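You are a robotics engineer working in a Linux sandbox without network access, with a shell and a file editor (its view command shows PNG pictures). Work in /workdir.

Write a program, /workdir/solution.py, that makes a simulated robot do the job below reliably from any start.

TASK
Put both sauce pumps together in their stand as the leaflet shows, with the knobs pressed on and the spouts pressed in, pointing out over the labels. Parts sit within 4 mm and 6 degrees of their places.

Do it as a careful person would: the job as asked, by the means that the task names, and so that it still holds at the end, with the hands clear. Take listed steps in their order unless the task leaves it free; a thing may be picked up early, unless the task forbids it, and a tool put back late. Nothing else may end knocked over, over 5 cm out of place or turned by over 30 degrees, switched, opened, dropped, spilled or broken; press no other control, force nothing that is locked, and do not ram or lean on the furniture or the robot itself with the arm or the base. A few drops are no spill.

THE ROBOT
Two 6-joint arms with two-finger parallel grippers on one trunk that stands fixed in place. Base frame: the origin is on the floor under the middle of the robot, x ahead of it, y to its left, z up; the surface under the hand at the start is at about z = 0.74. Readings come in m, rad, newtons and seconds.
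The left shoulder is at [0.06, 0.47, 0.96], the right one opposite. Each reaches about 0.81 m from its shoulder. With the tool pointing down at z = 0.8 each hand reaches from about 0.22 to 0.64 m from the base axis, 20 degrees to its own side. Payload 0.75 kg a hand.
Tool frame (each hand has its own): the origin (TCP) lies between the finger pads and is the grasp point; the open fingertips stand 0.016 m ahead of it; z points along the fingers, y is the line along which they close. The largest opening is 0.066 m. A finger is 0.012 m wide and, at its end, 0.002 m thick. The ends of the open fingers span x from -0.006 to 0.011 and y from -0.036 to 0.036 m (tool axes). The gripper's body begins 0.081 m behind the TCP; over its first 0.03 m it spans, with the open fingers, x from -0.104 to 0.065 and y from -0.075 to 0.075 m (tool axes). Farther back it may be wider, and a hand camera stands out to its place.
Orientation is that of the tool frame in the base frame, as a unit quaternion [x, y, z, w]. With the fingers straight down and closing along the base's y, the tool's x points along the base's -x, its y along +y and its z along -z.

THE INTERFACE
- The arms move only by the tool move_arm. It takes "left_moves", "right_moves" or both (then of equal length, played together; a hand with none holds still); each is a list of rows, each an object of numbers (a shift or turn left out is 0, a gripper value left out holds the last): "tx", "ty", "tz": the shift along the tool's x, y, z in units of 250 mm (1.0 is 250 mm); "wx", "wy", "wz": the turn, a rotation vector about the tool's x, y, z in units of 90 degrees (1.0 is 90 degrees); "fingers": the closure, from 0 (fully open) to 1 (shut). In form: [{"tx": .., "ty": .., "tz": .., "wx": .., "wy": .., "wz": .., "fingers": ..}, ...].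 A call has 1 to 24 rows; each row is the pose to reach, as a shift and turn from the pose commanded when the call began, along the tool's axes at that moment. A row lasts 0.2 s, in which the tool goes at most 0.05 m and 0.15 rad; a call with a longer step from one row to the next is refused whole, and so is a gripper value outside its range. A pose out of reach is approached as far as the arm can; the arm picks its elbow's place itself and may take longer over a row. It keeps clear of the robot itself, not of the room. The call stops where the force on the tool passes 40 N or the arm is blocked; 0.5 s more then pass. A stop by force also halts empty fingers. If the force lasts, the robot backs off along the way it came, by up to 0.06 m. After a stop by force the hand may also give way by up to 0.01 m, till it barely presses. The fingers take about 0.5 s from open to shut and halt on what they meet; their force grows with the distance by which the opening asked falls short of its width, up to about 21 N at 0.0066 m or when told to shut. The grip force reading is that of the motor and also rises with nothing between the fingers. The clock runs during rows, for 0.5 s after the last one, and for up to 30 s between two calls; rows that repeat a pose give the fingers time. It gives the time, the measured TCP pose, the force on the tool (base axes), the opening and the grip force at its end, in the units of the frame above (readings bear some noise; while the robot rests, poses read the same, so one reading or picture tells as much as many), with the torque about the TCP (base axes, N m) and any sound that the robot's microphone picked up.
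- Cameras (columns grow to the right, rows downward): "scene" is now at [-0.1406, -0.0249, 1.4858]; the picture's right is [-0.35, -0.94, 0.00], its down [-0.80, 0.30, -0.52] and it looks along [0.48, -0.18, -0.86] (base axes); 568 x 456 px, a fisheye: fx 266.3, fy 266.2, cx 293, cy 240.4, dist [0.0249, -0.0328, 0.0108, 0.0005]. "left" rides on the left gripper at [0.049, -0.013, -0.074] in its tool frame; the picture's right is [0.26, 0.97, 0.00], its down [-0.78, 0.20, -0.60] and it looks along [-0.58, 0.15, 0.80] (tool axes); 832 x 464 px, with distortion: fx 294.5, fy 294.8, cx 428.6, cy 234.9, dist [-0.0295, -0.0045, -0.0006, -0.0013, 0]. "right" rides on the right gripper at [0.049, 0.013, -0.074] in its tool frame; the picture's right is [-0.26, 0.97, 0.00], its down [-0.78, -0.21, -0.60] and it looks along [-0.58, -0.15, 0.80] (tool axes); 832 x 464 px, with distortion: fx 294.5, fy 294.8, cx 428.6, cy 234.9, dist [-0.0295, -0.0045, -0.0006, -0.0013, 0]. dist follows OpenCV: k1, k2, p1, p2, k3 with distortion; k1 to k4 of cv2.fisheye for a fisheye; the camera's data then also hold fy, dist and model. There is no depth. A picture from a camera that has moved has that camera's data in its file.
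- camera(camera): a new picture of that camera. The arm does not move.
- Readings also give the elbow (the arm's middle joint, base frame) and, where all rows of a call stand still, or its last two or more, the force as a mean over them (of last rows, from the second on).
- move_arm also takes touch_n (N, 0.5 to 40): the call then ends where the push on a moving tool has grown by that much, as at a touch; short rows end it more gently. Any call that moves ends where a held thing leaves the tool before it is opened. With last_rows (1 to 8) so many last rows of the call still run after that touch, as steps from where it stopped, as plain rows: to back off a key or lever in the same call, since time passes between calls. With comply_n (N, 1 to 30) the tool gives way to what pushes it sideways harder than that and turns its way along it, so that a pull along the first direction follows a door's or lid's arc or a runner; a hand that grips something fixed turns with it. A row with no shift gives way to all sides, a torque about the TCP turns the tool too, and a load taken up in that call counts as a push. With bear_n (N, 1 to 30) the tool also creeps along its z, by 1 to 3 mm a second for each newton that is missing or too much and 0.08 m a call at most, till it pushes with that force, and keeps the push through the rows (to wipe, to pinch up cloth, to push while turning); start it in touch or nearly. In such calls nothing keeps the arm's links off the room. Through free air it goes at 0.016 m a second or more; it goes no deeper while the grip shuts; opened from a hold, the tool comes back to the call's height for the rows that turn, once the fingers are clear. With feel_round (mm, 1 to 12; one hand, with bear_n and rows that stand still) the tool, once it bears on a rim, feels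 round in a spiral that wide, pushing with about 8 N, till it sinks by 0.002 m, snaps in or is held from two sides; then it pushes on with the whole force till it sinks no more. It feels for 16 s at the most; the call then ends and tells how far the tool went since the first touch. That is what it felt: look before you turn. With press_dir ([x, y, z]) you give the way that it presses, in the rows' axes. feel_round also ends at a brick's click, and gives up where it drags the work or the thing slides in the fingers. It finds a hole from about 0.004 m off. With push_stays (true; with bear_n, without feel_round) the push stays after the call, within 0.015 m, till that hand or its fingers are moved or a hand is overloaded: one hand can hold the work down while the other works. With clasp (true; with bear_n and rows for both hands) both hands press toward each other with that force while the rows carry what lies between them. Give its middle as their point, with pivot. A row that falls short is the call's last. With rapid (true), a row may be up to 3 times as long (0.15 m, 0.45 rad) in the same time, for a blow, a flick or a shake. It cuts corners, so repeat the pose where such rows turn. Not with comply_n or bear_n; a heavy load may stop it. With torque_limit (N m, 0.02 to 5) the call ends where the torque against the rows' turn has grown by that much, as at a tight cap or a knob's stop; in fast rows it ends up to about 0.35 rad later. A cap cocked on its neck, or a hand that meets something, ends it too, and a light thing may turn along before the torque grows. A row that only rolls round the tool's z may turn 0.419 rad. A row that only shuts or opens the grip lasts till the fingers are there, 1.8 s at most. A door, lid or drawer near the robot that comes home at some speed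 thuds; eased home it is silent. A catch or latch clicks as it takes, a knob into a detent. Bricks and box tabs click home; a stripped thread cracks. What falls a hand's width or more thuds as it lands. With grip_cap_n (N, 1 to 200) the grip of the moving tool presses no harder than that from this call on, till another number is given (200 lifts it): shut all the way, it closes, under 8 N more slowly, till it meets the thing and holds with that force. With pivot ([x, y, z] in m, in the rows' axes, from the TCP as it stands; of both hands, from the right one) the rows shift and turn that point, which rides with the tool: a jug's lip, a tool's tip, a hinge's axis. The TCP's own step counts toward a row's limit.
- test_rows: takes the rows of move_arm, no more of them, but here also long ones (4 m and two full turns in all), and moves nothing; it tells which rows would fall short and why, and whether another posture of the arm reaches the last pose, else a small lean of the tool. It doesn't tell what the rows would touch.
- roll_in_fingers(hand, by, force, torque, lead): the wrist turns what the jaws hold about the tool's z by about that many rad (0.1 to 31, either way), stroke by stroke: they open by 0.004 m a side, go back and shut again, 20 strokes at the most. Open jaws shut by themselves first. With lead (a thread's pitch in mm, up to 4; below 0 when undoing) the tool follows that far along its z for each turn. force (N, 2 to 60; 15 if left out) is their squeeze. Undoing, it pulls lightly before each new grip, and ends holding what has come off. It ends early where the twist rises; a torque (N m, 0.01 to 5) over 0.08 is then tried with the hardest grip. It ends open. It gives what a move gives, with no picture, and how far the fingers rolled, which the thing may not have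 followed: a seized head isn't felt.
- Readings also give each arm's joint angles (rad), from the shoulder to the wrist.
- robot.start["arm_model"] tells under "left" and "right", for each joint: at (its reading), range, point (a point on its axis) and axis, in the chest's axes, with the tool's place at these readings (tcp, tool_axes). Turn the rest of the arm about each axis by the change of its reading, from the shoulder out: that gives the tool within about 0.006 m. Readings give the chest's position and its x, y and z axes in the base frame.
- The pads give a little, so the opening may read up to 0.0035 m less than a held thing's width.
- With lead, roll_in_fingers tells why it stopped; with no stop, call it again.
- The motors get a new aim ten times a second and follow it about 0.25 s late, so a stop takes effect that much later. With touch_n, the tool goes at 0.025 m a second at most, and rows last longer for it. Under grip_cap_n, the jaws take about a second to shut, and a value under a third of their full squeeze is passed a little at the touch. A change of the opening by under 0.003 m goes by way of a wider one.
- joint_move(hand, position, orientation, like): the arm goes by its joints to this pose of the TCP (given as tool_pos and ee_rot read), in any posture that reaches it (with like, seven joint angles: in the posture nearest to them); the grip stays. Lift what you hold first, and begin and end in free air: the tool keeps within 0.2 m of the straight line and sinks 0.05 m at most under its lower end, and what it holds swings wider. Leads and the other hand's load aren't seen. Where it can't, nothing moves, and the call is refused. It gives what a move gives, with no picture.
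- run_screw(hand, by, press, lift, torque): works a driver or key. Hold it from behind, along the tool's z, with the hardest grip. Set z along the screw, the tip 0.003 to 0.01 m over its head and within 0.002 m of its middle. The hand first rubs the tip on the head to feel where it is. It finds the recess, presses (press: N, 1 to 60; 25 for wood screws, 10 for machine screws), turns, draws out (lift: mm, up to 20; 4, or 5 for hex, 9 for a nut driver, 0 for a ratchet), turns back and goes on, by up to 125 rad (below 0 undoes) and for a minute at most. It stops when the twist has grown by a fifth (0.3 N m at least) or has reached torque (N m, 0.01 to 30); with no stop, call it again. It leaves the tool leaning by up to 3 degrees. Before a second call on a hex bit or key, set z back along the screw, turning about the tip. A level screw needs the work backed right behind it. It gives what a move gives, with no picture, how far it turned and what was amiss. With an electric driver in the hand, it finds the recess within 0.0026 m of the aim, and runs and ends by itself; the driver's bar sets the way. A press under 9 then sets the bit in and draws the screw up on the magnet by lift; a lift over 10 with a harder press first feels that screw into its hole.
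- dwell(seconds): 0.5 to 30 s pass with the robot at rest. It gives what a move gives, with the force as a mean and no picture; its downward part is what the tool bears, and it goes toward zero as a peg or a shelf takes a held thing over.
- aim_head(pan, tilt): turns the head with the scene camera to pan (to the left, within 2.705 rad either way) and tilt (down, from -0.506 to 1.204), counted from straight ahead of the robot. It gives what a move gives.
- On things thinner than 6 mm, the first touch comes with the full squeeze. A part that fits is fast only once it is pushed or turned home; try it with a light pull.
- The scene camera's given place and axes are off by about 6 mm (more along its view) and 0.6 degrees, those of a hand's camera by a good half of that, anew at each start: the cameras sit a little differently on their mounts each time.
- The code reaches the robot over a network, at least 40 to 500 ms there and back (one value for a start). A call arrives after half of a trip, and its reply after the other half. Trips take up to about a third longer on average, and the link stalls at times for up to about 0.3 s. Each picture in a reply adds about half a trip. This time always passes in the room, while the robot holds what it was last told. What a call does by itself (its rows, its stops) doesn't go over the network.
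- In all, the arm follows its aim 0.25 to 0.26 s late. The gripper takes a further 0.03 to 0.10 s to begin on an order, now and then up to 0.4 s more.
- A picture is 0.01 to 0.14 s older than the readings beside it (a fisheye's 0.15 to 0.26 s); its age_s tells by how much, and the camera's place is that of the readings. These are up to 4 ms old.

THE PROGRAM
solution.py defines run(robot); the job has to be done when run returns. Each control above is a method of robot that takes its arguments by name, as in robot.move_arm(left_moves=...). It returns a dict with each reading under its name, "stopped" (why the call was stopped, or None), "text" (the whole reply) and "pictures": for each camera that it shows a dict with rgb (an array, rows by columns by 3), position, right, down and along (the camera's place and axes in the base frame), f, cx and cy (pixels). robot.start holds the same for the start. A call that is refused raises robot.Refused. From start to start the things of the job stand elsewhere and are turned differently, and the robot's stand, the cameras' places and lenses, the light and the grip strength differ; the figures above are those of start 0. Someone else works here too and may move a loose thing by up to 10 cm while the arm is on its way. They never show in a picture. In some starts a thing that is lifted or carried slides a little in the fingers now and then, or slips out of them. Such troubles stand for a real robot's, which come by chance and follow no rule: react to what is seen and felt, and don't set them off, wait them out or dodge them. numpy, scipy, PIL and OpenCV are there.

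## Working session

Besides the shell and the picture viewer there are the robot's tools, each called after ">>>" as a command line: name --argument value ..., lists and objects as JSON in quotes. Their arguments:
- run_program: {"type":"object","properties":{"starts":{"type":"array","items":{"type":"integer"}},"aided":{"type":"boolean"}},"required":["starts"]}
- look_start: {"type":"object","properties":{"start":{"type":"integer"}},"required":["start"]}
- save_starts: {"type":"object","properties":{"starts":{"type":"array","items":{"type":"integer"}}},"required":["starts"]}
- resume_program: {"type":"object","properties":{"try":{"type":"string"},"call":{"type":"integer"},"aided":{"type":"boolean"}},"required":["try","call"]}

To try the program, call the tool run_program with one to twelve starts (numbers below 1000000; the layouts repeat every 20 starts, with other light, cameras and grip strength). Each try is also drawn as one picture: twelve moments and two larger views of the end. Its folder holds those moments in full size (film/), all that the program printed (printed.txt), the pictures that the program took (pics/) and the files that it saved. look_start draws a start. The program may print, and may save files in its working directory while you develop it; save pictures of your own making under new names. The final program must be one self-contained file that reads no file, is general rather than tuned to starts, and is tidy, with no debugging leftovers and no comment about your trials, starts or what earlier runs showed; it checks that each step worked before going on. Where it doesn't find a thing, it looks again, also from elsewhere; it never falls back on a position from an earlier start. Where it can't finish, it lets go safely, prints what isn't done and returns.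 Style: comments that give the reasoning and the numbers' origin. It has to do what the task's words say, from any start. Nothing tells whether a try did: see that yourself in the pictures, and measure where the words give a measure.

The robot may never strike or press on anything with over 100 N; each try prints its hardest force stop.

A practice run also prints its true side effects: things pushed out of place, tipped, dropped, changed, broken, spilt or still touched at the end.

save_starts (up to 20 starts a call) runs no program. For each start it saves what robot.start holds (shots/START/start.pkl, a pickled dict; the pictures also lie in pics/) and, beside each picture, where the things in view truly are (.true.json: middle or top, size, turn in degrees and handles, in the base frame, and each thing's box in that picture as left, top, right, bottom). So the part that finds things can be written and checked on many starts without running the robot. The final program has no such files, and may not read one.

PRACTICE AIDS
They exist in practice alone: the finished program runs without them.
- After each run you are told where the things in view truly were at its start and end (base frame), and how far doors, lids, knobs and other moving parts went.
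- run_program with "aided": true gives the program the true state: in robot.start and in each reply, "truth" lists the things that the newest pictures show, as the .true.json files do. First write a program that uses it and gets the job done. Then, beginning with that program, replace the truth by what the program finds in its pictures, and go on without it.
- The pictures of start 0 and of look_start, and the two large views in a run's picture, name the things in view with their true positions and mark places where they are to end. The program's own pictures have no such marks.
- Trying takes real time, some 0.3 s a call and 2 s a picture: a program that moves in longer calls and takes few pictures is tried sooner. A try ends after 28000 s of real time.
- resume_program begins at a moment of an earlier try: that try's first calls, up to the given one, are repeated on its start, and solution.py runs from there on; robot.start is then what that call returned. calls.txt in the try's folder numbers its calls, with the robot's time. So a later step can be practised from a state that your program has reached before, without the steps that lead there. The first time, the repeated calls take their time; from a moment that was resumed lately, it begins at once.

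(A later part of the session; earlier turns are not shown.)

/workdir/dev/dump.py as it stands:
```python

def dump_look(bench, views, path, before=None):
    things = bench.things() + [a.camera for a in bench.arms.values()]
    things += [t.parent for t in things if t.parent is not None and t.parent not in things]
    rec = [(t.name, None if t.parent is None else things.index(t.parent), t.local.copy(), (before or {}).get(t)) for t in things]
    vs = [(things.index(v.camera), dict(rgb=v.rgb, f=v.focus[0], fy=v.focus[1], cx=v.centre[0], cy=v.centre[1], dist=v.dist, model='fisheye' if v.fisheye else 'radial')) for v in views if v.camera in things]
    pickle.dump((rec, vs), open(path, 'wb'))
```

```bash
cd /workdir; cat dev/e_arm.py dev/f_bench.py
```

```text
# ---------------------------------------------------------------------------
# The arms. Joints: waist, shoulder, elbow, forearm roll, wrist, hand roll.
# ---------------------------------------------------------------------------

OPEN = 0.066
# Friction holds a joint till its aim leads it by PLAY (rad, either way) about
# a lead of DROOP; both were measured by moving the joints to and fro.
PLAY = np.array([2.7, 15.5, 6.0, 2.5, 3.0, 2.0]) * 1e-3
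DROOP = np.array([0.0, -21.0, -9.0, 0.0, 0.0, 0.0]) * 1e-3
STIFFNESS = np.array([65.0, 265.0, 230.0, 68.0, 100.0, 8.0])  # N m / rad, from the force readings


class Trouble(Exception):
    """A step did not go as meant."""


def tool_axes(azimuth, lean):
    """Fingers down, then leaning to point along the azimuth, closing level across it."""
    return turn(UP * azimuth) @ turn([0, -lean, 0]) @ np.diag([-1.0, 1.0, -1.0])


def camera_pose(picture):
    u, _, vt = np.linalg.svd(np.transpose([picture["right"], picture["down"], picture["along"]]))
    return pose(picture["position"], u @ vt)


class Arm:
    """One arm: where its tool truly is, and moves that allow for friction and offsets."""

    def __init__(self, robot, side):
        self.robot, self.side = robot, side
        self.outward = 1 if side == "left" else -1
        model = robot.start["arm_model"][side]
        points = np.array(model["point"] + [model["tcp"]])[[1, 3, 5, 7]]
        self.shoulder = points[0] + robot.start["chest position"]
        self.links = np.linalg.norm(np.diff(points, axis=0), axis=1)
        self.tool = Thing(side + " hand", body_mesh())
        self.tips, self.stubs = zip(*[[Thing("finger", mesh, parent=self.tool) for mesh in finger_meshes(sign)]
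                                      for sign in (1, -1)])
        self.offsets = np.zeros(9)  # of the joints' zeros, and of the shoulder's place
        self.rest = np.zeros(6)  # what the offsets left unexplained in the last picture
        self.sightings = []
        self.lead = np.zeros(6)
        self.opening, self.held = OPEN, None
        self.read(robot.start)
        mount = inv(self.tool.T) @ camera_pose(robot.start["pictures"][side])
        self.camera = Thing(side + " camera", None, mount, self.tool)

    def forward(self, q):
        """The tool's pose and Jacobian at the joint angles q."""
        T, frames = pose(self.shoulder), []
        for angle, axis, length in zip(q, (2, 1, 1, 2, 1, 2), (0, *self.links[:2], 0, 0, self.links[2])):
            frames.append((T[:3, 3], T[:3, axis]))
            axes = turn(np.eye(3)[axis] * angle)
            T = T @ pose(axes[:, 2] * length, axes)
        places, axes = map(np.array, zip(*frames))
        return T, np.c_[np.cross(axes, T[:3, 3] - places), axes].T

    def wrist(self, T):
        return T[:3, 3] - self.links[2] * T[:3, 2]

    def inverse(self, T):
        """Joint angles for a pose, elbow up; beyond reach, those of the straight arm."""
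        w = self.wrist(T) - self.shoulder
        upper, fore = self.links[:2]
        elbow = np.arccos(np.clip((w @ w - upper ** 2 - fore ** 2) / (2 * upper * fore), -1, 1))
        waist = np.arctan2(w[1], w[0])
        shoulder = np.arctan2(norm(w[:2]), w[2]) - np.arctan2(fore * np.sin(elbow), upper + fore * np.cos(elbow))
        M = (turn(UP * waist) @ turn([0, shoulder + elbow, 0])).T @ T[:3, :3]
        return np.array([waist, shoulder, elbow, np.arctan2(M[1, 2], M[0, 2]),
                         np.arccos(np.clip(M[2, 2], -1, 1)), np.arctan2(M[2, 1], -M[2, 0])])

    def ease(self, T):
        """Smallest margin (rad) to a straight elbow, a straight wrist and the joints' stops."""
        q = self.inverse(T)
        return min(q[2] - 0.42, 1.35 - q[1], q[4] - 0.3, 2.1 - q[4], 1.5 - abs(q[3]), 2.8 - abs(q[5]))

    def within_reach(self, T):
        """The pose, drawn toward the shoulder if the wrist would be over 0.585 m from it."""
        w = self.wrist(T) - self.shoulder
        excess = norm(w[:2]) - np.sqrt(0.585 ** 2 - w[2] ** 2)
        return shifted(T, -unit(w * [1, 1, 0]) * max(excess, 0))

    def modelled(self, q):
        T, J = self.forward(q + self.offsets[:6])
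        return shifted(T, self.offsets[6:]), J

    def joints_for(self, T, rest):
        return self.inverse(shifted(nudged(T, -rest), -self.offsets[6:])) - self.offsets[:6]

    def read(self, reply):
        self.reply = reply
        axes = Rotation.from_quat(reply[self.side + "_ee_rot"]).as_matrix()
        self.q = self.inverse(pose(reply[self.side + "_tool_pos"], axes))
        self.gap = reply[self.side + "_finger_gap"]
        self.tool.T = nudged(self.modelled(self.q)[0], self.rest)
        for tip, stub, sign in zip(self.tips, self.stubs, (1, -1)):
            tip.local = stub.local = pose((0, sign * self.gap / 2, 0))

    def learn(self, sightings=None):
        """Fit the offsets to all poses that pictures have shown, the present one last."""
        others = [(q, T) for q, T in self.sightings if norm(q - self.q) > 0.15]
        self.sightings = sightings or others + [(self.q, self.tool.T)]
        # The offsets explain a pose to about 1.5 mm and 0.4 degrees.
        weight = 1 / spread(1.5, 1.5, 0.4, 0.4)
        prior = 1 / np.array([0.03] * 3 + [0.07] * 3 + [0.015, 0.015, 0.004])
        for _ in range(2):
            rows, errors = [np.diag(prior)], [-prior * self.offsets]
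            for q, seen in self.sightings:
                T, J = self.modelled(q)
                rows.append(np.c_[J, np.eye(6, 3)] * weight[:, None])
                errors.append(twist_between(T, seen) * weight)
            self.offsets += np.linalg.lstsq(np.vstack(rows), np.concatenate(errors), rcond=None)[0]
        q, seen = self.sightings[-1]
        self.rest = twist_between(self.modelled(q)[0], seen)
        self.read(self.reply)

    def jump(self, T):
        """Go by the joints, from any posture."""
        T = self.forward(self.joints_for(T, 0 * self.rest))[0]
        self.rest, self.lead = np.zeros(6), np.zeros(6)
        self.read(self.robot.joint_move(hand=self.side, position=T[:3, 3].tolist(),
                                        orientation=Rotation.from_matrix(T[:3, :3]).as_quat().tolist(),
                                        like=list(self.reply[self.side + "_joint angles"])))

    def between(self, A, B, share):
        """A pose on the way from A to B; the wrist goes straight, and so stays within reach."""
        axes = turn(twist_between(A, B)[3:] * share) @ A[:3, :3]
        return pose(self.wrist(A) * (1 - share) + self.wrist(B) * share + self.links[2] * axes[:, 2], axes)

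    def move(self, *goals, step=0.03, touching=False, **options):
        """Take the tool through the goals, at most `step` a row and slower toward the end."""
        poses = [self.tool.T]
        for goal in goals:
            start, way = poses[-1], twist_between(poses[-1], goal)
            count = int(max(norm(way[:3]) / step, norm(way[3:]) / 0.11)) + 1
            shares = np.arange(1, count + 1) / count
            if goal is goals[-1] and norm(way[:3]) > 0.01 * count:
                shares = np.r_[shares[:-1], 1 - 0.4 / count, 1 - 0.1 / count, 1]
            poses += [self.between(start, goal, share) for share in shares]
        # What a picture showed beyond the offsets holds only near the place where it was taken.
        rests = [self.rest * np.exp(-(norm(twist_between(poses[0], T) * [1, 1, 1, 0.2, 0.2, 0.2]) / 0.15) ** 2)
                 for T in poses[1:]]
        path = [self.joints_for(T, rest) for T, rest in zip(poses[1:], rests)]
        self.rest = rests[-1]
        self.follow(path, touching, **options)

    def follow(self, path, touching=False, **options):
        """Take the joints along a path, each aim leading by the play in its joint's direction."""
        at, lead, aims = self.q, np.clip(self.lead, -PLAY, PLAY), []
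        for q in path:
            # Turning a joint back is less exact than going on, and not worth it for a trifle.
            moving = np.abs(q - at) > np.where((q - at) * lead < 0, 0.2 * PLAY, 0.3e-3)
            ahead = np.where(moving, np.sign(q - at) * PLAY, lead)
            if not aims and (np.abs(ahead - lead) > PLAY).any():
                aims.append(at + 0.15 * lead + 0.85 * ahead)  # all joints then set off together
            at, lead = np.where(moving, q, at), ahead
            aims.append(at + lead)
        self.aim(aims + aims[-1:], **options)
        if not (self.force()[2] > 2.5 if touching is None else touching):
            # In free air the lead is known, which keeps errors in the aim from adding up.
            self.lead = np.where(np.abs(lead) < PLAY, np.clip(self.lead, -PLAY, PLAY), lead)

    def aim(self, aims, **options):
        """Give the motors these aims, one row each, with more rows where a step is too long."""
        start = self.forward(self.q + self.lead + DROOP)[0]
        poses = [start]
        for aim in aims:
            A, B = poses[-1], self.forward(aim + DROOP)[0]
            way = twist_between(A, B)
            count = int(max(norm(way[:3]) / 0.048, norm(way[3:]) / 0.145)) + 1
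            poses += [nudged(A, way * (k + 1) / count) for k in range(count)]
        for first in range(0, len(poses) - 1, 24):
            steps = [twist_between(np.eye(4), inv(poses[first]) @ T) for T in poses[first + 1:first + 25]]
            rows = [dict(zip(("tx", "ty", "tz", "wx", "wy", "wz"), (step / np.repeat([0.25, np.pi / 2], 3)).tolist()),
                         fingers=1 - self.opening / OPEN) for step in steps]
            self.read(self.robot.move_arm(**{self.side + "_moves": rows}, **options))
            if self.reply["stopped"]:
                self.lead = np.zeros(6)
                raise Trouble(self.reply["stopped"])
        self.lead = aims[-1] - self.q

    def settle(self, goal, point=None, aside=1.0 * MM, height=2.0 * MM):
        """Move to the goal and trim till a point of the load is within these bounds of its own.

        A move ends 0.5 mm off sideways and 1 mm in height at random, but the readings show it."""
        local = np.zeros(3) if point is None else apply(inv(self.tool.T), point)
        for _ in range(4):
            self.move(goal)
            off = apply(self.tool.T, local) - apply(goal, local)
            note('      settle', off * 1000)  # dev
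            if norm(off[:2]) < aside and abs(off[2]) < height:
                return
        if norm(off) > 5 * MM:
            raise Trouble(f"something is in the {self.side} hand's way")

    def lead_for(self, force, way=None):
        """The lead with which the tool pushes with a force while it stands or moves some way."""
        J = self.modelled(self.q)[1]
        torque = J[:3].T @ force
        turning = torque / 0.3 if way is None else np.linalg.solve(J, way) / 0.003
        return torque / STIFFNESS + PLAY * np.tanh(turning)

    def force(self):
        return np.array(self.reply.get(self.side + "_mean force", self.reply[self.side + "_ft_force"]))

    def fingers(self, opening):
        self.opening = float(np.clip(opening, 0, OPEN))
        self.aim([self.q + self.lead] * 2)

    def view(self):
        return View(self.robot.camera(camera=self.side)["pictures"][self.side], self.camera)


# ---------------------------------------------------------------------------
# The bench: what stands where, kept up to date by looking.
# ---------------------------------------------------------------------------

TABLE = 0.74
COLOURS = {"left": ("red", RED), "right": ("yellow", YELLOW)}  # the leaflet: ketchup on the left
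OTHER = {"left": "right", "right": "left"}


class Part(Thing):
    """A part of the pump on one side of the stand."""

    def __init__(self, kind, side, tray):
        self.kind, self.side, self.tray, self.done = kind, side, tray, False
        self.facts = KINDS[kind]
        colour_name, colour = COLOURS[side]
        outward = 1 if tray.name.startswith("left") else -1
        super().__init__(f"{kind} of the {colour_name} pump", self.facts.mesh(colour),
                         pose(self.facts.nest * [1, outward, 1] * MM), tray)


class Gate:
    """A narrow place on a part's way: a point of the part has to pass one of another thing."""

    def __init__(self, part, thing, there, own):
        self.part, self.thing, self.own = part, thing, UP * own
        self.there = np.r_[part.seat[:2, 3] * (thing is part.base), there]

    def at(self):
        return apply(self.thing.T, self.there)

    def rise(self):
        """How far the part is above its seat when it comes to the gate."""
        return (self.at() - apply(self.part.base.T @ self.part.seat, self.own))[2]


class Bench:
    def __init__(self, robot):
        self.robot = robot
        self.arms = {side: Arm(robot, side) for side in COLOURS}
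        self.trays = {side: Thing(side + " tray", tray_mesh(arm.outward)) for side, arm in self.arms.items()}
        self.stand = Thing("stand", stand_mesh())
        # Pistons and knobs come in the tray of the other pump's jar.
        self.parts = {(kind, side): Part(kind, side, self.trays[OTHER[side] if kind in ("piston", "knob") else side])
                      for kind in KINDS for side in COLOURS}
        for (kind, side), part in self.parts.items():
            part.base = self.parts.get((part.facts.base, side), self.stand)
            part.seat = pose(part.facts.seat * [1, self.arms[side].outward, 1])
            part.gates = [Gate(part, self.parts.get((met, side), self.stand), there, own)
                          for met, there, own in part.facts.gates]

    def other(self, arm):
        return self.arms[OTHER[arm.side]]

    def fixtures(self):
        return [*self.trays.values(), self.stand, *self.parts.values()]

    def things(self):
        return self.fixtures() + [t for arm in self.arms.values() for t in (arm.tool, *arm.tips, *arm.stubs)]

    def scene_view(self):
        picture = self.robot.camera(camera="scene")["pictures"]["scene"]
        return View(picture, Thing("scene camera", None, camera_pose(picture)))

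    def find_trays(self, view):
        """The trays are the two large blue patches on the table."""
        spots = grid((0.35, 0.003), (0.65, 0.003)) + [0.6, 0]
        shape = (len(np.unique(spots[:, 0])), -1)
        uv = view.project(np.c_[spots, np.full(len(spots), TABLE + 8 * MM)]).reshape(*shape, 2)
        blue = (sample(view.tints[..., 0], uv) > 0.5).astype(np.uint8)
        blue = cv2.morphologyEx(blue, cv2.MORPH_OPEN, np.ones((3, 3)))
        _, labels, stats, _ = cv2.connectedComponentsWithStats(blue)
        large = np.argsort(-stats[1:, cv2.CC_STAT_AREA])[:2] + 1
        # At least a third of a tray's 330 x 270 mm must show.
        if len(large) < 2 or stats[large[1], cv2.CC_STAT_AREA] * 0.003 ** 2 < 0.03:
            raise Trouble("the trays are not in view")
        patches = sorted((spots[labels.ravel() == k] for k in large), key=lambda p: -p[:, 1].mean())
        for (side, tray), patch in zip(self.trays.items(), patches):
            middle, _, angle = cv2.minAreaRect(patch.astype(np.float32))
            tray.T = pose((*middle, TABLE + 4 * MM), yaw=((angle + 45) % 90 - 45) * DEG)
            tray.T = tray.T @ pose((0, -5 * MM * self.arms[side].outward, 0))

    def find_stand(self, view):
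        """Try the stand all over the table between the trays; its labels mark its front."""
        middle = (self.trays["left"].at + self.trays["right"].at) / 2
        best = []
        for yaw in np.arange(-60, 61, 6) * DEG:
            self.stand.T = pose((*middle[:2], TABLE), yaw=yaw)
            poses = np.tile(self.stand.T, (len(grid((0.24, 0.006), (0.16, 0.006))), 1, 1))
            poses[:, :2, 3] += grid((0.24, 0.006), (0.16, 0.006))
            scores = search(view, [self.stand], [self.stand], self.stand, poses, width=2.0)
            best.append((scores.max(), poses[scores.argmax()]))
        self.stand.T = max(best, key=lambda pair: pair[0])[1]
        found, _ = fit([view], [self.stand], self.things(), {self.stand: spread(6, 0.01, 0.01, 5)}, (4, 2))
        if support(found)[0] < 0.4:
            raise Trouble("the stand is not in view")

    def calibrate(self, arm, view):
        """Find how the camera sits on its mount from the open fingertips in its picture."""
        camera, tips, given = arm.camera, list(arm.tips), arm.camera.local
        poses = [camera.parent.T @ shifted(given, shift) for shift in grid(*[(9 * MM, 1.5 * MM)] * 3)]
        camera.T = poses[search(view, tips, tips, camera, poses, width=4.0).argmax()]
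        found, _ = fit([view], tips, tips, {camera: spread(3, 3, 0.35, 0.35)}, (10, 5, 3), {camera: given})
        if support(found)[0] < 0.6:
            raise Trouble(f"the {arm.side} camera does not show its fingers")

    def orient(self, arm, view, targets, turns=9.0):
        """Find a hand that may be several degrees off: its joints' zeros are not yet known."""
        T = arm.tool.T
        for half, step, width in ((turns, 1.5, 6.0), (2.0, 0.5, 3.0)):
            axes = arm.camera.T[:3, :3]
            poses = [nudged(arm.camera.T, np.r_[0, 0, 0, axes @ angles * DEG])
                     for angles in grid((half, step), (half, step), (half, 2 * step))]
            best = poses[search(view, targets, self.things(), arm.camera, poses, width).argmax()]
            arm.tool.T = best @ inv(arm.camera.local)
        return fit([view], targets, self.things(), {arm.tool: spread(12, 12, 5, 5)}, (12, 6, 3), {arm.tool: T})[0]

    def look(self, arms, near, loose, reaches=(12, 5, 3)):
        """Take pictures with these hands; fit them and the `loose` things to what is near a place."""
        views = [arm.view() for arm in arms]
        targets = [t for t in self.fixtures() if norm(apply(t.T, t.mesh.middle) - near) < 0.1 + t.mesh.radius]
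        free = {arm.tool: spread(3, 3, 0.8, 0.8) for arm in arms} | loose
        before = {t: t.local for t in free}  # dev
        found, doubt = fit(views, targets, self.things(), free, reaches)
        for t in free:  # dev
            note('   ', t.name.ljust(26), tw(twist_between(before[t] if t.parent is None else t.parent.T @ before[t], t.T)), 'sd', tw(doubt[t]), np.array(support([e for e in found if (e.view.camera.rides_on(t) if t.name.endswith('hand') else e.thing is t or e.thing.parent is t and t.mesh is None)])))  # dev
        show('look', views, found)  # dev
        dump_look(self, views, f'look{CALLS[0]:04d}.pkl', before)  # dev
        for arm in arms:
            arm.learn()
        return found

    def survey(self):
        """Find trays and stand from the head, then closely with the hands, which also places these."""
        for arm in self.arms.values():
            arm.jump(pose(arm.shoulder + [0.28, 0, 0.04], tool_axes(0, 0)))
        # From the head, the middle of the table lies 0.85 rad below level.
        self.robot.aim_head(pan=0.0, tilt=0.85)
        scene = self.scene_view()
        self.find_trays(scene)
        trays = list(self.trays.values())
        fit([scene], trays + list(self.parts.values()), self.things()[:2] + self.things()[3:],
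            {tray: spread(10, 0.01, 0.01, 5) for tray in trays}, (6, 3))
        self.find_stand(scene)

        views, sightings = [], {side: [] for side in self.arms}
        for side, arm in self.arms.items():
            tray = self.trays[side]
            own = [tray] + [part for part in self.parts.values() if part.tray is tray]
            arm.move(pose((*(tray.at[:2] - [0.12, 0]), 0.98), tool_axes(0, 0)))
            view = arm.view()
            self.calibrate(arm, view)
            found = self.orient(arm, view, own)
            if support(found)[0] < 0.4:
                raise Trouble(f"the {side} camera does not show its tray")
            for over_stand in (False, True):
                if over_stand:
                    arm.move(pose((0.38, self.stand.at[1] + 0.1 * arm.outward, 0.96), tool_axes(-0.3 * arm.outward, 0.1)))
                    view = arm.view()
                    self.orient(arm, view, self.fixtures(), turns=3.0)
                arm.learn()
                # The picture keeps a tool of its own, for the fit of all pictures together.
                view.camera = Thing("camera", None, arm.camera.local, Thing("tool", None, arm.tool.T))
                view.hand = [Thing("finger", t.mesh, t.local, view.camera.parent) for t in arm.tips + arm.stubs]
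                views.append(view)
                sightings[side].append((arm.q, view.camera.parent))
            arm.move(pose((0.36, tray.at[1], 0.99), tool_axes(0, 0)))
        free = {view.camera.parent: spread(8, 8, 2, 2) for view in views} | {scene.camera: spread(8, 8, 0.6, 0.6)}
        free |= {thing: spread(8, 0.01, 0.01, 2) for thing in trays + [self.stand]}
        found, _ = fit(views + [scene], self.fixtures(), self.fixtures(), free, (8, 4, 3))
        for side, arm in self.arms.items():
            arm.learn([(q, tool.T) for q, tool in sightings[side]])
            arm.rest = np.zeros(6)
            arm.read(arm.reply)
        show('survey', views + [scene], found)  # dev
```

```bash
cd /workdir; cat dev/g_plan.py
```

```text
# ---------------------------------------------------------------------------
# Planning: grasps and ways that are within reach and clear of everything.
# ---------------------------------------------------------------------------

PAD = np.array([4, 0, 9]) * MM  # the middle of the patch near the fingertips that grips
PARTING = 8 * MM  # how much wider than a part the fingers open to let it go


def grasp_pose(point, azimuth, lean):
    axes = tool_axes(azimuth, lean)
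    return pose(point - axes @ PAD, axes)


def backed(T, distance):
    """A pose on the line of approach, which runs between the fingers' line and the vertical."""
    return shifted(T, unit(UP - T[:3, 2]) * distance)


def outline(arm, T, opening, load=None):
    """Points on a hand at the pose T and on what it carries, and the margin that each needs."""
    # The coarse parts of the hand get a margin for their points' spacing and their rough shapes.
    pieces = [(apply(T, arm.tool.mesh.cloud), 9 * MM)]
    for tip, stub, sign in zip(arm.tips, arm.stubs, (1, -1)):
        finger = T @ pose((0, sign * opening / 2, 0))
        pieces += [(apply(finger, tip.mesh.cloud), 0), (apply(finger, stub.mesh.cloud), 3 * MM)]
    if load is not None:
        pieces.append((apply(T @ inv(arm.tool.T) @ load.T, load.mesh.cloud[::len(load.mesh.cloud) // 700 + 1]), 1 * MM))
    return np.concatenate([p for p, _ in pieces]), np.concatenate([np.full(len(p), m) for p, m in pieces])


class Room:
    """All that one hand has to keep clear of, as points.

    The other hand counts where it is, or else at the poses given for it."""

    def __init__(self, bench, arm, other_poses=None):
        self.arm, other = arm, bench.other(arm)
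        points = [apply(t.T, t.mesh.cloud) for t in bench.fixtures() if not t.rides_on(arm.tool)]
        points += [outline(other, T, other.gap)[0] for T in ([other.tool.T] if other_poses is None else other_poses)]
        self.tree = cKDTree(np.concatenate(points), balanced_tree=False, compact_nodes=False)
        # The leaflet, 0.43 m wide, stands in the middle, just behind the trays.
        x, y, _ = np.transpose([tray.at for tray in bench.trays.values()])
        self.back, self.middle = x.max() + 0.19, y.mean()

    def clearance(self, T, opening, load=None, most=0.016):
        """Least distance from the hand at T, and from what it carries, up to `most`."""
        points, margins = outline(self.arm, T, opening, load)
        gaps = np.minimum(self.tree.query(points, distance_upper_bound=most + 9 * MM)[0], points[:, 2] - TABLE)
        gaps = np.minimum(gaps, np.where(np.abs(points[:, 1] - self.middle) < 0.25, self.back - points[:, 0], 1))
        return min((gaps - margins).min(), most)

    def route(self, goal):
        """The lowest way to the goal, up, across and down, that keeps 15 mm clear but for its ends."""
        arm, start = self.arm, self.arm.tool.T
        ends = [(T[:3, 3], self.clearance(T, arm.gap, arm.held) - 1.5 * MM) for T in (start, goal)]

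        def clear(T):
            need = min(15 * MM, *[gap + 0.1 * norm(T[:3, 3] - at) for at, gap in ends])
            return arm.ease(T) > -0.15 and self.clearance(T, arm.gap, arm.held) > need

        top = max(start[2, 3], goal[2, 3])
        for height in (0, *np.arange(top, max(top, 1.0) + 0.08, 0.025)):
            vias = [arm.within_reach(shifted(T, UP * (height - T[2, 3]))) for T in (start, goal)] if height else []
            legs = zip([start, *vias], [*vias, goal])
            poses = [arm.between(A, B, share) for A, B in legs
                     for share in np.linspace(0, 1, int(norm(twist_between(A, B) * [1, 1, 1, 0.15, 0.15, 0.15]) / 0.012) + 2)]
            if all(map(clear, poses[2::4] + poses[::4] + poses[1::2])):  # a few all along the way first
                return [*vias, goal]
        raise Trouble(f"the {arm.side} hand finds no clear way")


def best_of(options, enough):
    """The cheapest of (cost, clearances, choice) options; room short of `enough` adds to the cost.

    `clearances` is a function, called only for options that can still win."""
    least, best = np.inf, None
    for cost, clearances, choice in sorted(options, key=lambda option: option[0]):
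        if cost >= least:
            break
        room = clearances()
        total = cost + 1.5 * max(0, 1 - room / enough) ** 2
        if room > 2 * MM and total < least:
            least, best = total, choice
    return least, best


def strain(arm, poses):
    """Cost of nearing the arm's limits at any of the poses; infinite beyond them."""
    ease = min(map(arm.ease, poses))
    return np.inf if ease < 0 else max(0, 0.3 - ease)


def plan_grasp(bench, part):
    """The arm, its tool's pose in the part's frame, and the part's pose in its base.

    The part stays upright, so the hand keeps its lean; a round part may be turned on the way."""
    facts, options = part.facts, []
    grip, opening = UP * facts.grip, min(OPEN, facts.width + PARTING)
    for arm in bench.arms.values():
        room = Room(bench, arm, other_poses=[])
        known = {}

        def gap(T, wide, room=room, known=known):
            key = T.round(5).tobytes()
            if key not in known:
                known[key] = min(room.clearance(shifted(T, UP * h), wide) for h in (0, 0.02))
            return known[key]

        # A jar is taken by its flat sides, all else from any side.
        step = 180 if part.kind == "jar" else 15
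        for lean in np.arange(0, 51, 5) * DEG:
            holds = [grasp_pose(grip, azimuth, lean) for azimuth in np.arange(-180, 180, step) * DEG]
            picks = [(strain(arm, [part.T @ hold, shifted(part.T @ hold, UP * 0.05)]), hold) for hold in holds]
            places = []
            for hold in holds:
                T = part.base.T @ part.seat @ hold
                low, high = (shifted(T, UP * rise) for rise in (facts.drop, part.gates[0].rise() + 0.03))
                places.append((strain(arm, [low, high]), hold, low))
            for pick_strain, hold in (pick for pick in picks if pick[0] < np.inf):
                for place_strain, turned, low in (place for place in places if place[0] < np.inf):
                    spin = turned @ inv(hold)
                    if facts.turns and abs(wrap(yaw_of(spin) * facts.turns)) > 0.01:
                        continue
                    # With the wrist unrolled, the camera looks along the arm and has the best view.
                    rolls = sum(abs(arm.inverse(T)[5]) for T in (part.T @ hold, low))
                    options.append((lean + 2 * (pick_strain + place_strain) + 0.15 * rolls,
                                    lambda pick=part.T @ hold, low=low, gap=gap:
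                                    min(gap(pick, min(OPEN, opening + 6 * MM)), gap(low, opening)),
                                    (arm, hold, part.seat @ spin)))
    choice = best_of(options, 5 * MM)[1]
    if choice is None:
        raise Trouble(f"no hand can take the {part.name} to its place")
    return choice


def plan_pull(bench):
    """The arm and the tool's pose in the stand's frame for a pinch of the wall between the wells.

    The fingers may close up to 30 degrees askew; they then turn the stand square to themselves."""
    options = []
    for arm in bench.arms.values():
        room = Room(bench, arm, other_poses=[])
        for x, skew, lean in grid((0.02, 0.02), (30 * DEG, 9.99 * DEG), (30 * DEG, 4.99 * DEG)) + [0, 0, 30 * DEG]:
            hold = grasp_pose(np.array([x, 0, 38 * MM]), skew, lean)
            T = bench.stand.T @ hold
            options.append((lean + 3 * abs(skew) + 5 * abs(x) + 2 * strain(arm, [T, shifted(T, UP * 0.04)]),
                            lambda T=T, room=room: room.clearance(T, OPEN), (arm, hold)))
    return best_of(options, 7 * MM)[1]


def plan_watch(bench, arm, point, other_poses):
    """A pose, clear of the other hand, from which the camera sees a point 28 degrees from above."""
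    room, options = Room(bench, arm, other_poses), []
    toward = np.arctan2(*(point - arm.shoulder)[1::-1])
    for aside, lean, distance in grid((24 * DEG, 11.9 * DEG), (5 * DEG, 4.9 * DEG), (0.06, 0.0149)) + [0, 40 * DEG, 0.3]:
        axes = tool_axes(toward + aside, lean)
        camera = point + turn(UP * (toward + aside)) @ [-0.88, 0, 0.47] * distance
        T = pose(camera - axes @ arm.camera.local[:3, 3], axes)
        options.append((5 * distance + 0.2 * abs(aside) + strain(arm, [T]),
                        lambda T=T: room.clearance(T, OPEN, most=0.03) - 0.015, T))
    best = best_of(options, 0.015)[1]
    if best is None:
        raise Trouble(f"the {arm.side} hand finds no place to watch from")
    return best
```

```bash
cd /workdir; cat dev/h_work.py dev/hook.py dev/build.py
```

```text
# ---------------------------------------------------------------------------
# The work.
# ---------------------------------------------------------------------------

def travel(bench, arm, goal):
    arm.move(*Room(bench, arm).route(goal))


def watch(bench, arm, point, other_poses=None):
    """Stand off where the hand's camera sees a point."""
    goal = plan_watch(bench, arm, point, other_poses)
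    if norm(twist_between(arm.tool.T, goal)[:3]) > 0.01:
        travel(bench, arm, goal)


def work_place(bench):
    """Where both hands reach both wells nearly upright: midway between the trays, near the robot."""
    corners = [apply(tray.T, [-0.12, -0.13 * bench.arms[side].outward, 0]) for side, tray in bench.trays.items()]
    return pose((0.40, (corners[0][1] + corners[1][1]) / 2, TABLE))


def pull_stand(bench):
    """Draw the stand over the table to the work place, by the wall between its wells."""
    stand, goal = bench.stand, work_place(bench)
    for _ in range(4):
        off = twist_between(stand.T, goal)
        note('stand off', tw(off))  # dev
        if norm(off[:2]) < 0.02 and abs(off[5]) < 8 * DEG:
            return
        arm, hold = plan_pull(bench)
        travel(bench, arm, arm.within_reach(backed(stand.T @ hold, 0.08)))
        bench.look([arm], stand.at, {stand: spread(3, 0.01, 0.01, 1)})
        arm.move(shifted(stand.T @ hold, UP * 0.03))
        bench.look([arm], stand.at, {})
        arm.settle(stand.T @ hold, aside=3 * MM, height=3 * MM)
        note('at pinch', tw(twist_between(stand.T @ hold, arm.tool.T)))  # dev
        arm.fingers(0)
        note('gap', arm.gap)  # dev
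        stand.rest_on(arm.tool)
        # The stand slides at about 17 N, and at 13 N with some of its weight taken off.
        # Each step keeps the lead that the last one needed.
        lead = None
        for _ in range(25):
            off = twist_between(stand.T, goal) * [1, 1, 0, 0, 0, 1]
            if norm(off[:2]) < 8 * MM and abs(off[5]) < 3 * DEG:
                break
            most = np.array([0.02, 0.008, 0, 0, 0, 5 * DEG])
            step = np.clip(off, -most, most)
            lead = arm.lead_for(11 * unit(step[:3]) + 6 * UP, step) if lead is None else arm.lead
            lead[0] = np.clip(lead[0], -0.1, 0.1)  # from 0.13 rad on, the arm counts as blocked
            arm.aim([arm.joints_for(nudged(stand.T, step) @ inv(stand.local), arm.rest) + lead] * 2)
            note('  pull', tw(twist_between(stand.T, goal)), arm.reply[arm.side + '_ft_force'], arm.lead * 1000)  # dev
        arm.aim([arm.q + 0.4 * arm.lead, arm.q, arm.q])
        stand.rest_on(None)
        stand.T = pose((*stand.at[:2], TABLE), yaw=yaw_of(stand.T))
        arm.fingers(OPEN)
        arm.move(shifted(arm.tool.T, UP * 0.04))
        for hand in (arm, bench.other(arm)):
            watch(bench, hand, stand.at + UP * 0.11)
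        bench.look(list(bench.arms.values()), stand.at, {stand: spread(10, 0.01, 0.01, 5)}, (24, 12, 5, 3))
    raise Trouble("the stand does not come to the work place")


def take(bench, arm, part, hold):
    """Pick a part up."""
    for distance in (0.06, 0.02):
        goal = arm.within_reach(backed(part.T @ hold, distance))
        if distance > 0.05:
            travel(bench, arm, goal)
        else:
            arm.move(goal)
        note('approach', tw(twist_between(goal, arm.tool.T)))  # dev
        bench.look([arm], part.at, {part: spread(1, 0.01, 0.01, 1)})
    arm.settle(part.T @ hold, aside=1.5 * MM, height=1.5 * MM)
    note('at grasp', tw(twist_between(part.T @ hold, arm.tool.T)))  # dev
    arm.fingers(0)
    note('gap', arm.gap, 'moved', tw(twist_between(part.T @ hold, arm.tool.T)))  # dev
    if abs(arm.gap - part.facts.width + 1 * MM) > 3 * MM:
        raise Trouble(f"the {part.name} is not in the fingers")
    part.rest_on(Thing("grip", None, pose(PAD), arm.tool))
    # The fingers have centred the part between them.
    off = apply(inv(arm.tool.T) @ part.T, UP * part.facts.grip)[1]
    part.local = shifted(part.local, [0, -off, 0])
    arm.held = part
    arm.move(arm.within_reach(shifted(arm.tool.T, UP * 0.035)))
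    note('lifted, gap', arm.gap)  # dev


# How far a thing may have shifted in its seat since it was last seen.
SETTLING = {"jar": spread(0.7, 0.3, 0.2, 0.7), "barrel": spread(0.7, 0.3, 0.4, 0.01),
            "piston": spread(0.5, 2, 2, 0.01), "lid": spread(0.6, 0.5, 0.3, 0.7)}
# A held part mostly slides along the pads and swings about the line between them.
SLIDING = np.array([2 * MM, 0.8 * MM, 2 * MM, 1 * DEG, 3 * DEG, 1 * DEG])


class Fitting:
    """A held part on its way to its seat, with the other hand's camera watching."""

    def __init__(self, bench, arm, part, seat):
        self.bench, self.arm, self.part, self.seat = bench, arm, part, seat

    def offset(self, gate):
        """From the gate to the point of the part that has to pass it."""
        return apply(self.part.T, gate.own) - gate.at()

    def tool_at(self, gate, height):
        """The tool's pose with the part square to its seat and at a height over the gate."""
        axes = (self.part.base.T @ self.seat)[:3, :3]
        return pose(gate.at() + axes[:, 2] * height - axes @ gate.own, axes) @ inv(self.part.T) @ self.arm.tool.T

    def look(self, gate, shaken):
        part = self.part
        loose = {thing: SETTLING[thing.kind] for thing in (part.base, gate.thing) if thing is not self.bench.stand}
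        loose[part.parent] = SLIDING * (1 if shaken else 0.3)
        found = self.bench.look([self.arm, self.bench.other(self.arm)], gate.at(), loose, (16, 7, 3) if shaken else (7, 3))
        if not part.facts.turns:
            self.seat = pose(self.seat[:3, 3], yaw=yaw_of(inv(part.base.T) @ part.T))
        note('  seen', self.offset(gate) * 1000, tw(twist_between(part.base.T @ self.seat, part.T))[3:], 'pad', apply(inv(part.T) @ self.arm.tool.T, PAD) * 1000)  # dev
        return found

    def line_up(self, gate):
        """Hover just over the gate, till the pictures show the part within a millimetre of it."""
        for _ in range(4):
            self.arm.settle(self.tool_at(gate, 5 * MM), apply(self.part.T, gate.own))
            self.look(gate, shaken=False)
            if norm(self.offset(gate)[:2]) < 1.2 * MM:
                return

    def lower(self, gate, height, step):
        """Go down to a height over the gate, step by step; tell whether nothing was in the way."""
        aim = self.offset(gate)[2]
        while aim > height:
            aim = max(height, aim - step)
            self.arm.move(self.tool_at(gate, aim), step=0.01, touching=None)
            note('  down', round(aim * 1000, 1), self.offset(gate) * 1000, self.arm.force())  # dev
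            # The arm gives by about a millimetre for each newton.
            if self.offset(gate)[2] - aim > 4 * MM and self.arm.force()[2] > 3:
                return False
        return True

    def enter(self, gate):
        """Take the part through a gate; where it lands on the rim, back off and line up again."""
        depth = min(9 * MM, gate.rise() - self.part.facts.drop)
        for _ in range(5):
            self.line_up(gate)
            if self.lower(gate, -depth, 7 * MM) or self.offset(gate)[2] < -3 * MM:
                return
            self.arm.move(shifted(self.arm.tool.T, UP * 0.01))
            self.look(gate, shaken=True)
        raise Trouble(f"the {self.part.name} does not enter the {gate.thing.name}")

    def carry_out(self):
        arm, part, facts, first = self.arm, self.part, self.part.facts, self.part.gates[0]
        travel(self.bench, arm, self.tool_at(first, 0.025))
        self.look(first, shaken=True)
        for gate in part.gates:
            self.lower(gate, 0.012, 0.03)
            self.enter(gate)
        self.lower(gate, facts.drop - gate.rise(), 0.012)
        if not facts.drop:
            for force in (4, 8, 15, 25) if facts.push > 4 else (facts.push,):
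                arm.aim([arm.q + arm.lead_for(-UP * force)] * 3)
                note('  press', force, self.offset(gate) * 1000, arm.force(), arm.lead * 1000)  # dev
            arm.aim([arm.q] * 2)
            self.look(gate, shaken=True)
            note('  above seat', tw(twist_between(part.base.T @ self.seat, part.T)))  # dev
        arm.fingers(facts.width + PARTING)
        arm.held = None
        part.rest_on(part.base)
        part.local = self.seat
        arm.move(arm.within_reach(shifted(arm.tool.T, UP * 0.04)))
        arm.opening = OPEN


def assemble(bench, part):
    note('=====', part.name)  # dev
    arm, hold, seat = plan_grasp(bench, part)
    note('plan', arm.side, 'lean', np.degrees(np.arccos(-hold[2, 2])).round(), arm.inverse(part.T @ hold), arm.inverse(part.base.T @ seat @ hold))  # dev
    well = apply(bench.stand.T, bench.parts["jar", part.side].seat[:3, 3]) + UP * 0.1
    seated = part.base.T @ seat @ hold
    rises = np.linspace(part.facts.drop, part.gates[0].rise() + 0.05, 4)
    watch(bench, bench.other(arm), well, [arm.tool.T] + [shifted(seated, UP * rise) for rise in rises])
    take(bench, arm, part, hold)
    fitting = Fitting(bench, arm, part, seat)
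    fitting.carry_out()
    watch(bench, arm, well)
    bench.look(list(bench.arms.values()), well, {part: spread(1, 3, 1, 1)})
    note('  placed', tw(twist_between(fitting.seat, part.local)))  # dev
    note('  truth', true_places(bench))  # dev
    part.done = True
    save(bench)  # dev


def run(robot):
    bench = Bench(robot)
    restore(bench)  # dev
    if STATE[0] is None: bench.survey(); pull_stand(bench)  # dev
    #final bench.survey()
    #final pull_stand(bench)
    save(bench)  # dev
    for part in bench.parts.values():
        if not part.done:
            assemble(bench, part)

import pickle, time, os, traceback
np.set_printoptions(precision=2, suppress=True, linewidth=220)
LOG = []
CALLS = [0]
TRUTH = []
NOW = [0.0]
T0 = time.time()
class Logged:
    def __init__(s, robot): s._r = robot; s.start = robot.start; s.Refused = robot.Refused
    def __getattr__(s, name):
        if name.startswith('_'): raise AttributeError(name)
        f = getattr(s._r, name)
        def call(**k):
            r = f(**k); CALLS[0] += 1
            NOW[0] = r.get('t', NOW[0])
            LOG.append((CALLS[0], name, k, {a: b for a, b in r.items() if a != 'pictures'}))
            if 'truth' in r: TRUTH[:] = [r['truth']]
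            for line in r.get('text', '').splitlines():
                if any(w in line for w in ('sound', 'click', 'thud', 'stopped', 'short', 'left the', 'heard')): note('!!!', line)
            return r
        return call
    def __getstate__(s): return {}
def note(*a):
    with open('notes.txt', 'a') as f: print(f'[{CALLS[0]} t={NOW[0]:.0f} r={time.time()-T0:.0f}]', *a, file=f)
def tw(v): return np.r_[np.asarray(v[:3]) / MM, np.asarray(v[3:]) / DEG]
def show(tag, views, found):
    for i, v in enumerate(views):
        cv2.imwrite(f'o{CALLS[0]:04d}_{tag}_{i}.jpg'.replace(' ', '_'), overlay(v, found, 1.5), [cv2.IMWRITE_JPEG_QUALITY, 85])
def hooked(f, robot):
    try: f(Logged(robot))
    except Exception: note(traceback.format_exc()); print(traceback.format_exc()[-300:])
    finally: pickle.dump(LOG, open('log.pkl', 'wb'))

def save(bench):
    st = dict(calls=CALLS[0], start=bench.robot.start, things={t.name: (t.parent and t.parent.name, t.local, {k: v for k, v in vars(t).items() if k in ('done', 'seat')}) for t in bench.fixtures()},
              arms={s: {k: v for k, v in vars(a).items() if k in ('offsets', 'rest', 'sightings', 'play', 'lead', 'opening', 'reply')} | {'cam': a.camera.local} for s, a in bench.arms.items()})
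    for a in st['arms'].values(): a['reply'] = {k: v for k, v in a['reply'].items() if k != 'pictures'}
    pickle.dump(st, open(f'state{CALLS[0]:04d}.pkl', 'wb')); note('saved state')
STATE = [None]
def restore(bench):
    st = STATE[0]
    if st is None: return False
    names = {t.name: t for t in bench.fixtures()}
    for n, (p, local, more) in st['things'].items():
        names[n].parent = names.get(p); names[n].local = local; vars(names[n]).update(more)
    for s, d in st['arms'].items():
        a = bench.arms[s]; a.camera.local = d.pop('cam'); vars(a).update(d); a.read(a.reply)
    return True
def hooked(f, robot):
    r = Logged(robot)
    if os.path.exists('/workdir/dev/resume.txt') and (robot.start.get('t', 1) > 0.5):
        STATE[0] = pickle.load(open(open('/workdir/dev/resume.txt').read().strip(), 'rb'))
        r.start = STATE[0]['start']; CALLS[0] = STATE[0]['calls']
    try: f(r)
    except Exception: note(traceback.format_exc()); print(traceback.format_exc()[-300:])
    finally: pickle.dump(LOG, open('log.pkl', 'wb')); note('cpu', round(time.process_time()))

def true_places(bench):
    if not TRUTH: return ''
    st = [t for t in TRUTH[0] if t['name'] == 'pump stand']
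    if not st: return TRUTH[0]
    T = inv(pose(np.array(st[0]['centre']) - UP * 0.025, yaw=(st[0]['yaw'] + 90) * DEG))
    return '; '.join(f"{t['name'].replace('pump ', '')} {np.round(apply(T, t['centre']) * 1000).astype(int)} t{t['tilt']} z{round((t['foot_top_z'][0] - .74) * 1000)}-{round((t['foot_top_z'][1] - .74) * 1000)}" for t in TRUTH[0] if 'centre' in t and t is not st[0] and norm(apply(T, t['centre'])[:2]) < 0.11)
"""build.py final | build.py dev [main.py]"""
import sys, glob, re, os
mode = sys.argv[1]
files = sorted(glob.glob('/workdir/dev/[a-z]_*.py'))
text = ''.join(open(f).read().rstrip('\n') + '\n\n\n' for f in files)
if mode == 'final':
    text = ''.join(l for l in text.splitlines(True) if not l.rstrip().endswith('# dev'))
    text = text.replace('#final ', '')
    text = re.sub(r'\n{4,}', '\n\n\n', text).rstrip('\n') + '\n'
else:
    text += open('/workdir/dev/dbg.py').read() + open('/workdir/dev/hook.py').read() + open('/workdir/dev/dump.py').read()
    for extra in sys.argv[2:]:
        text += open(extra).read()
    text += '\n_run = run\ndef run(robot): hooked(_run, robot)\n'
open('/workdir/solution.py', 'w').write(text)
compile(text, 'solution.py', 'exec')
print(len(text.splitlines()), 'lines')
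```

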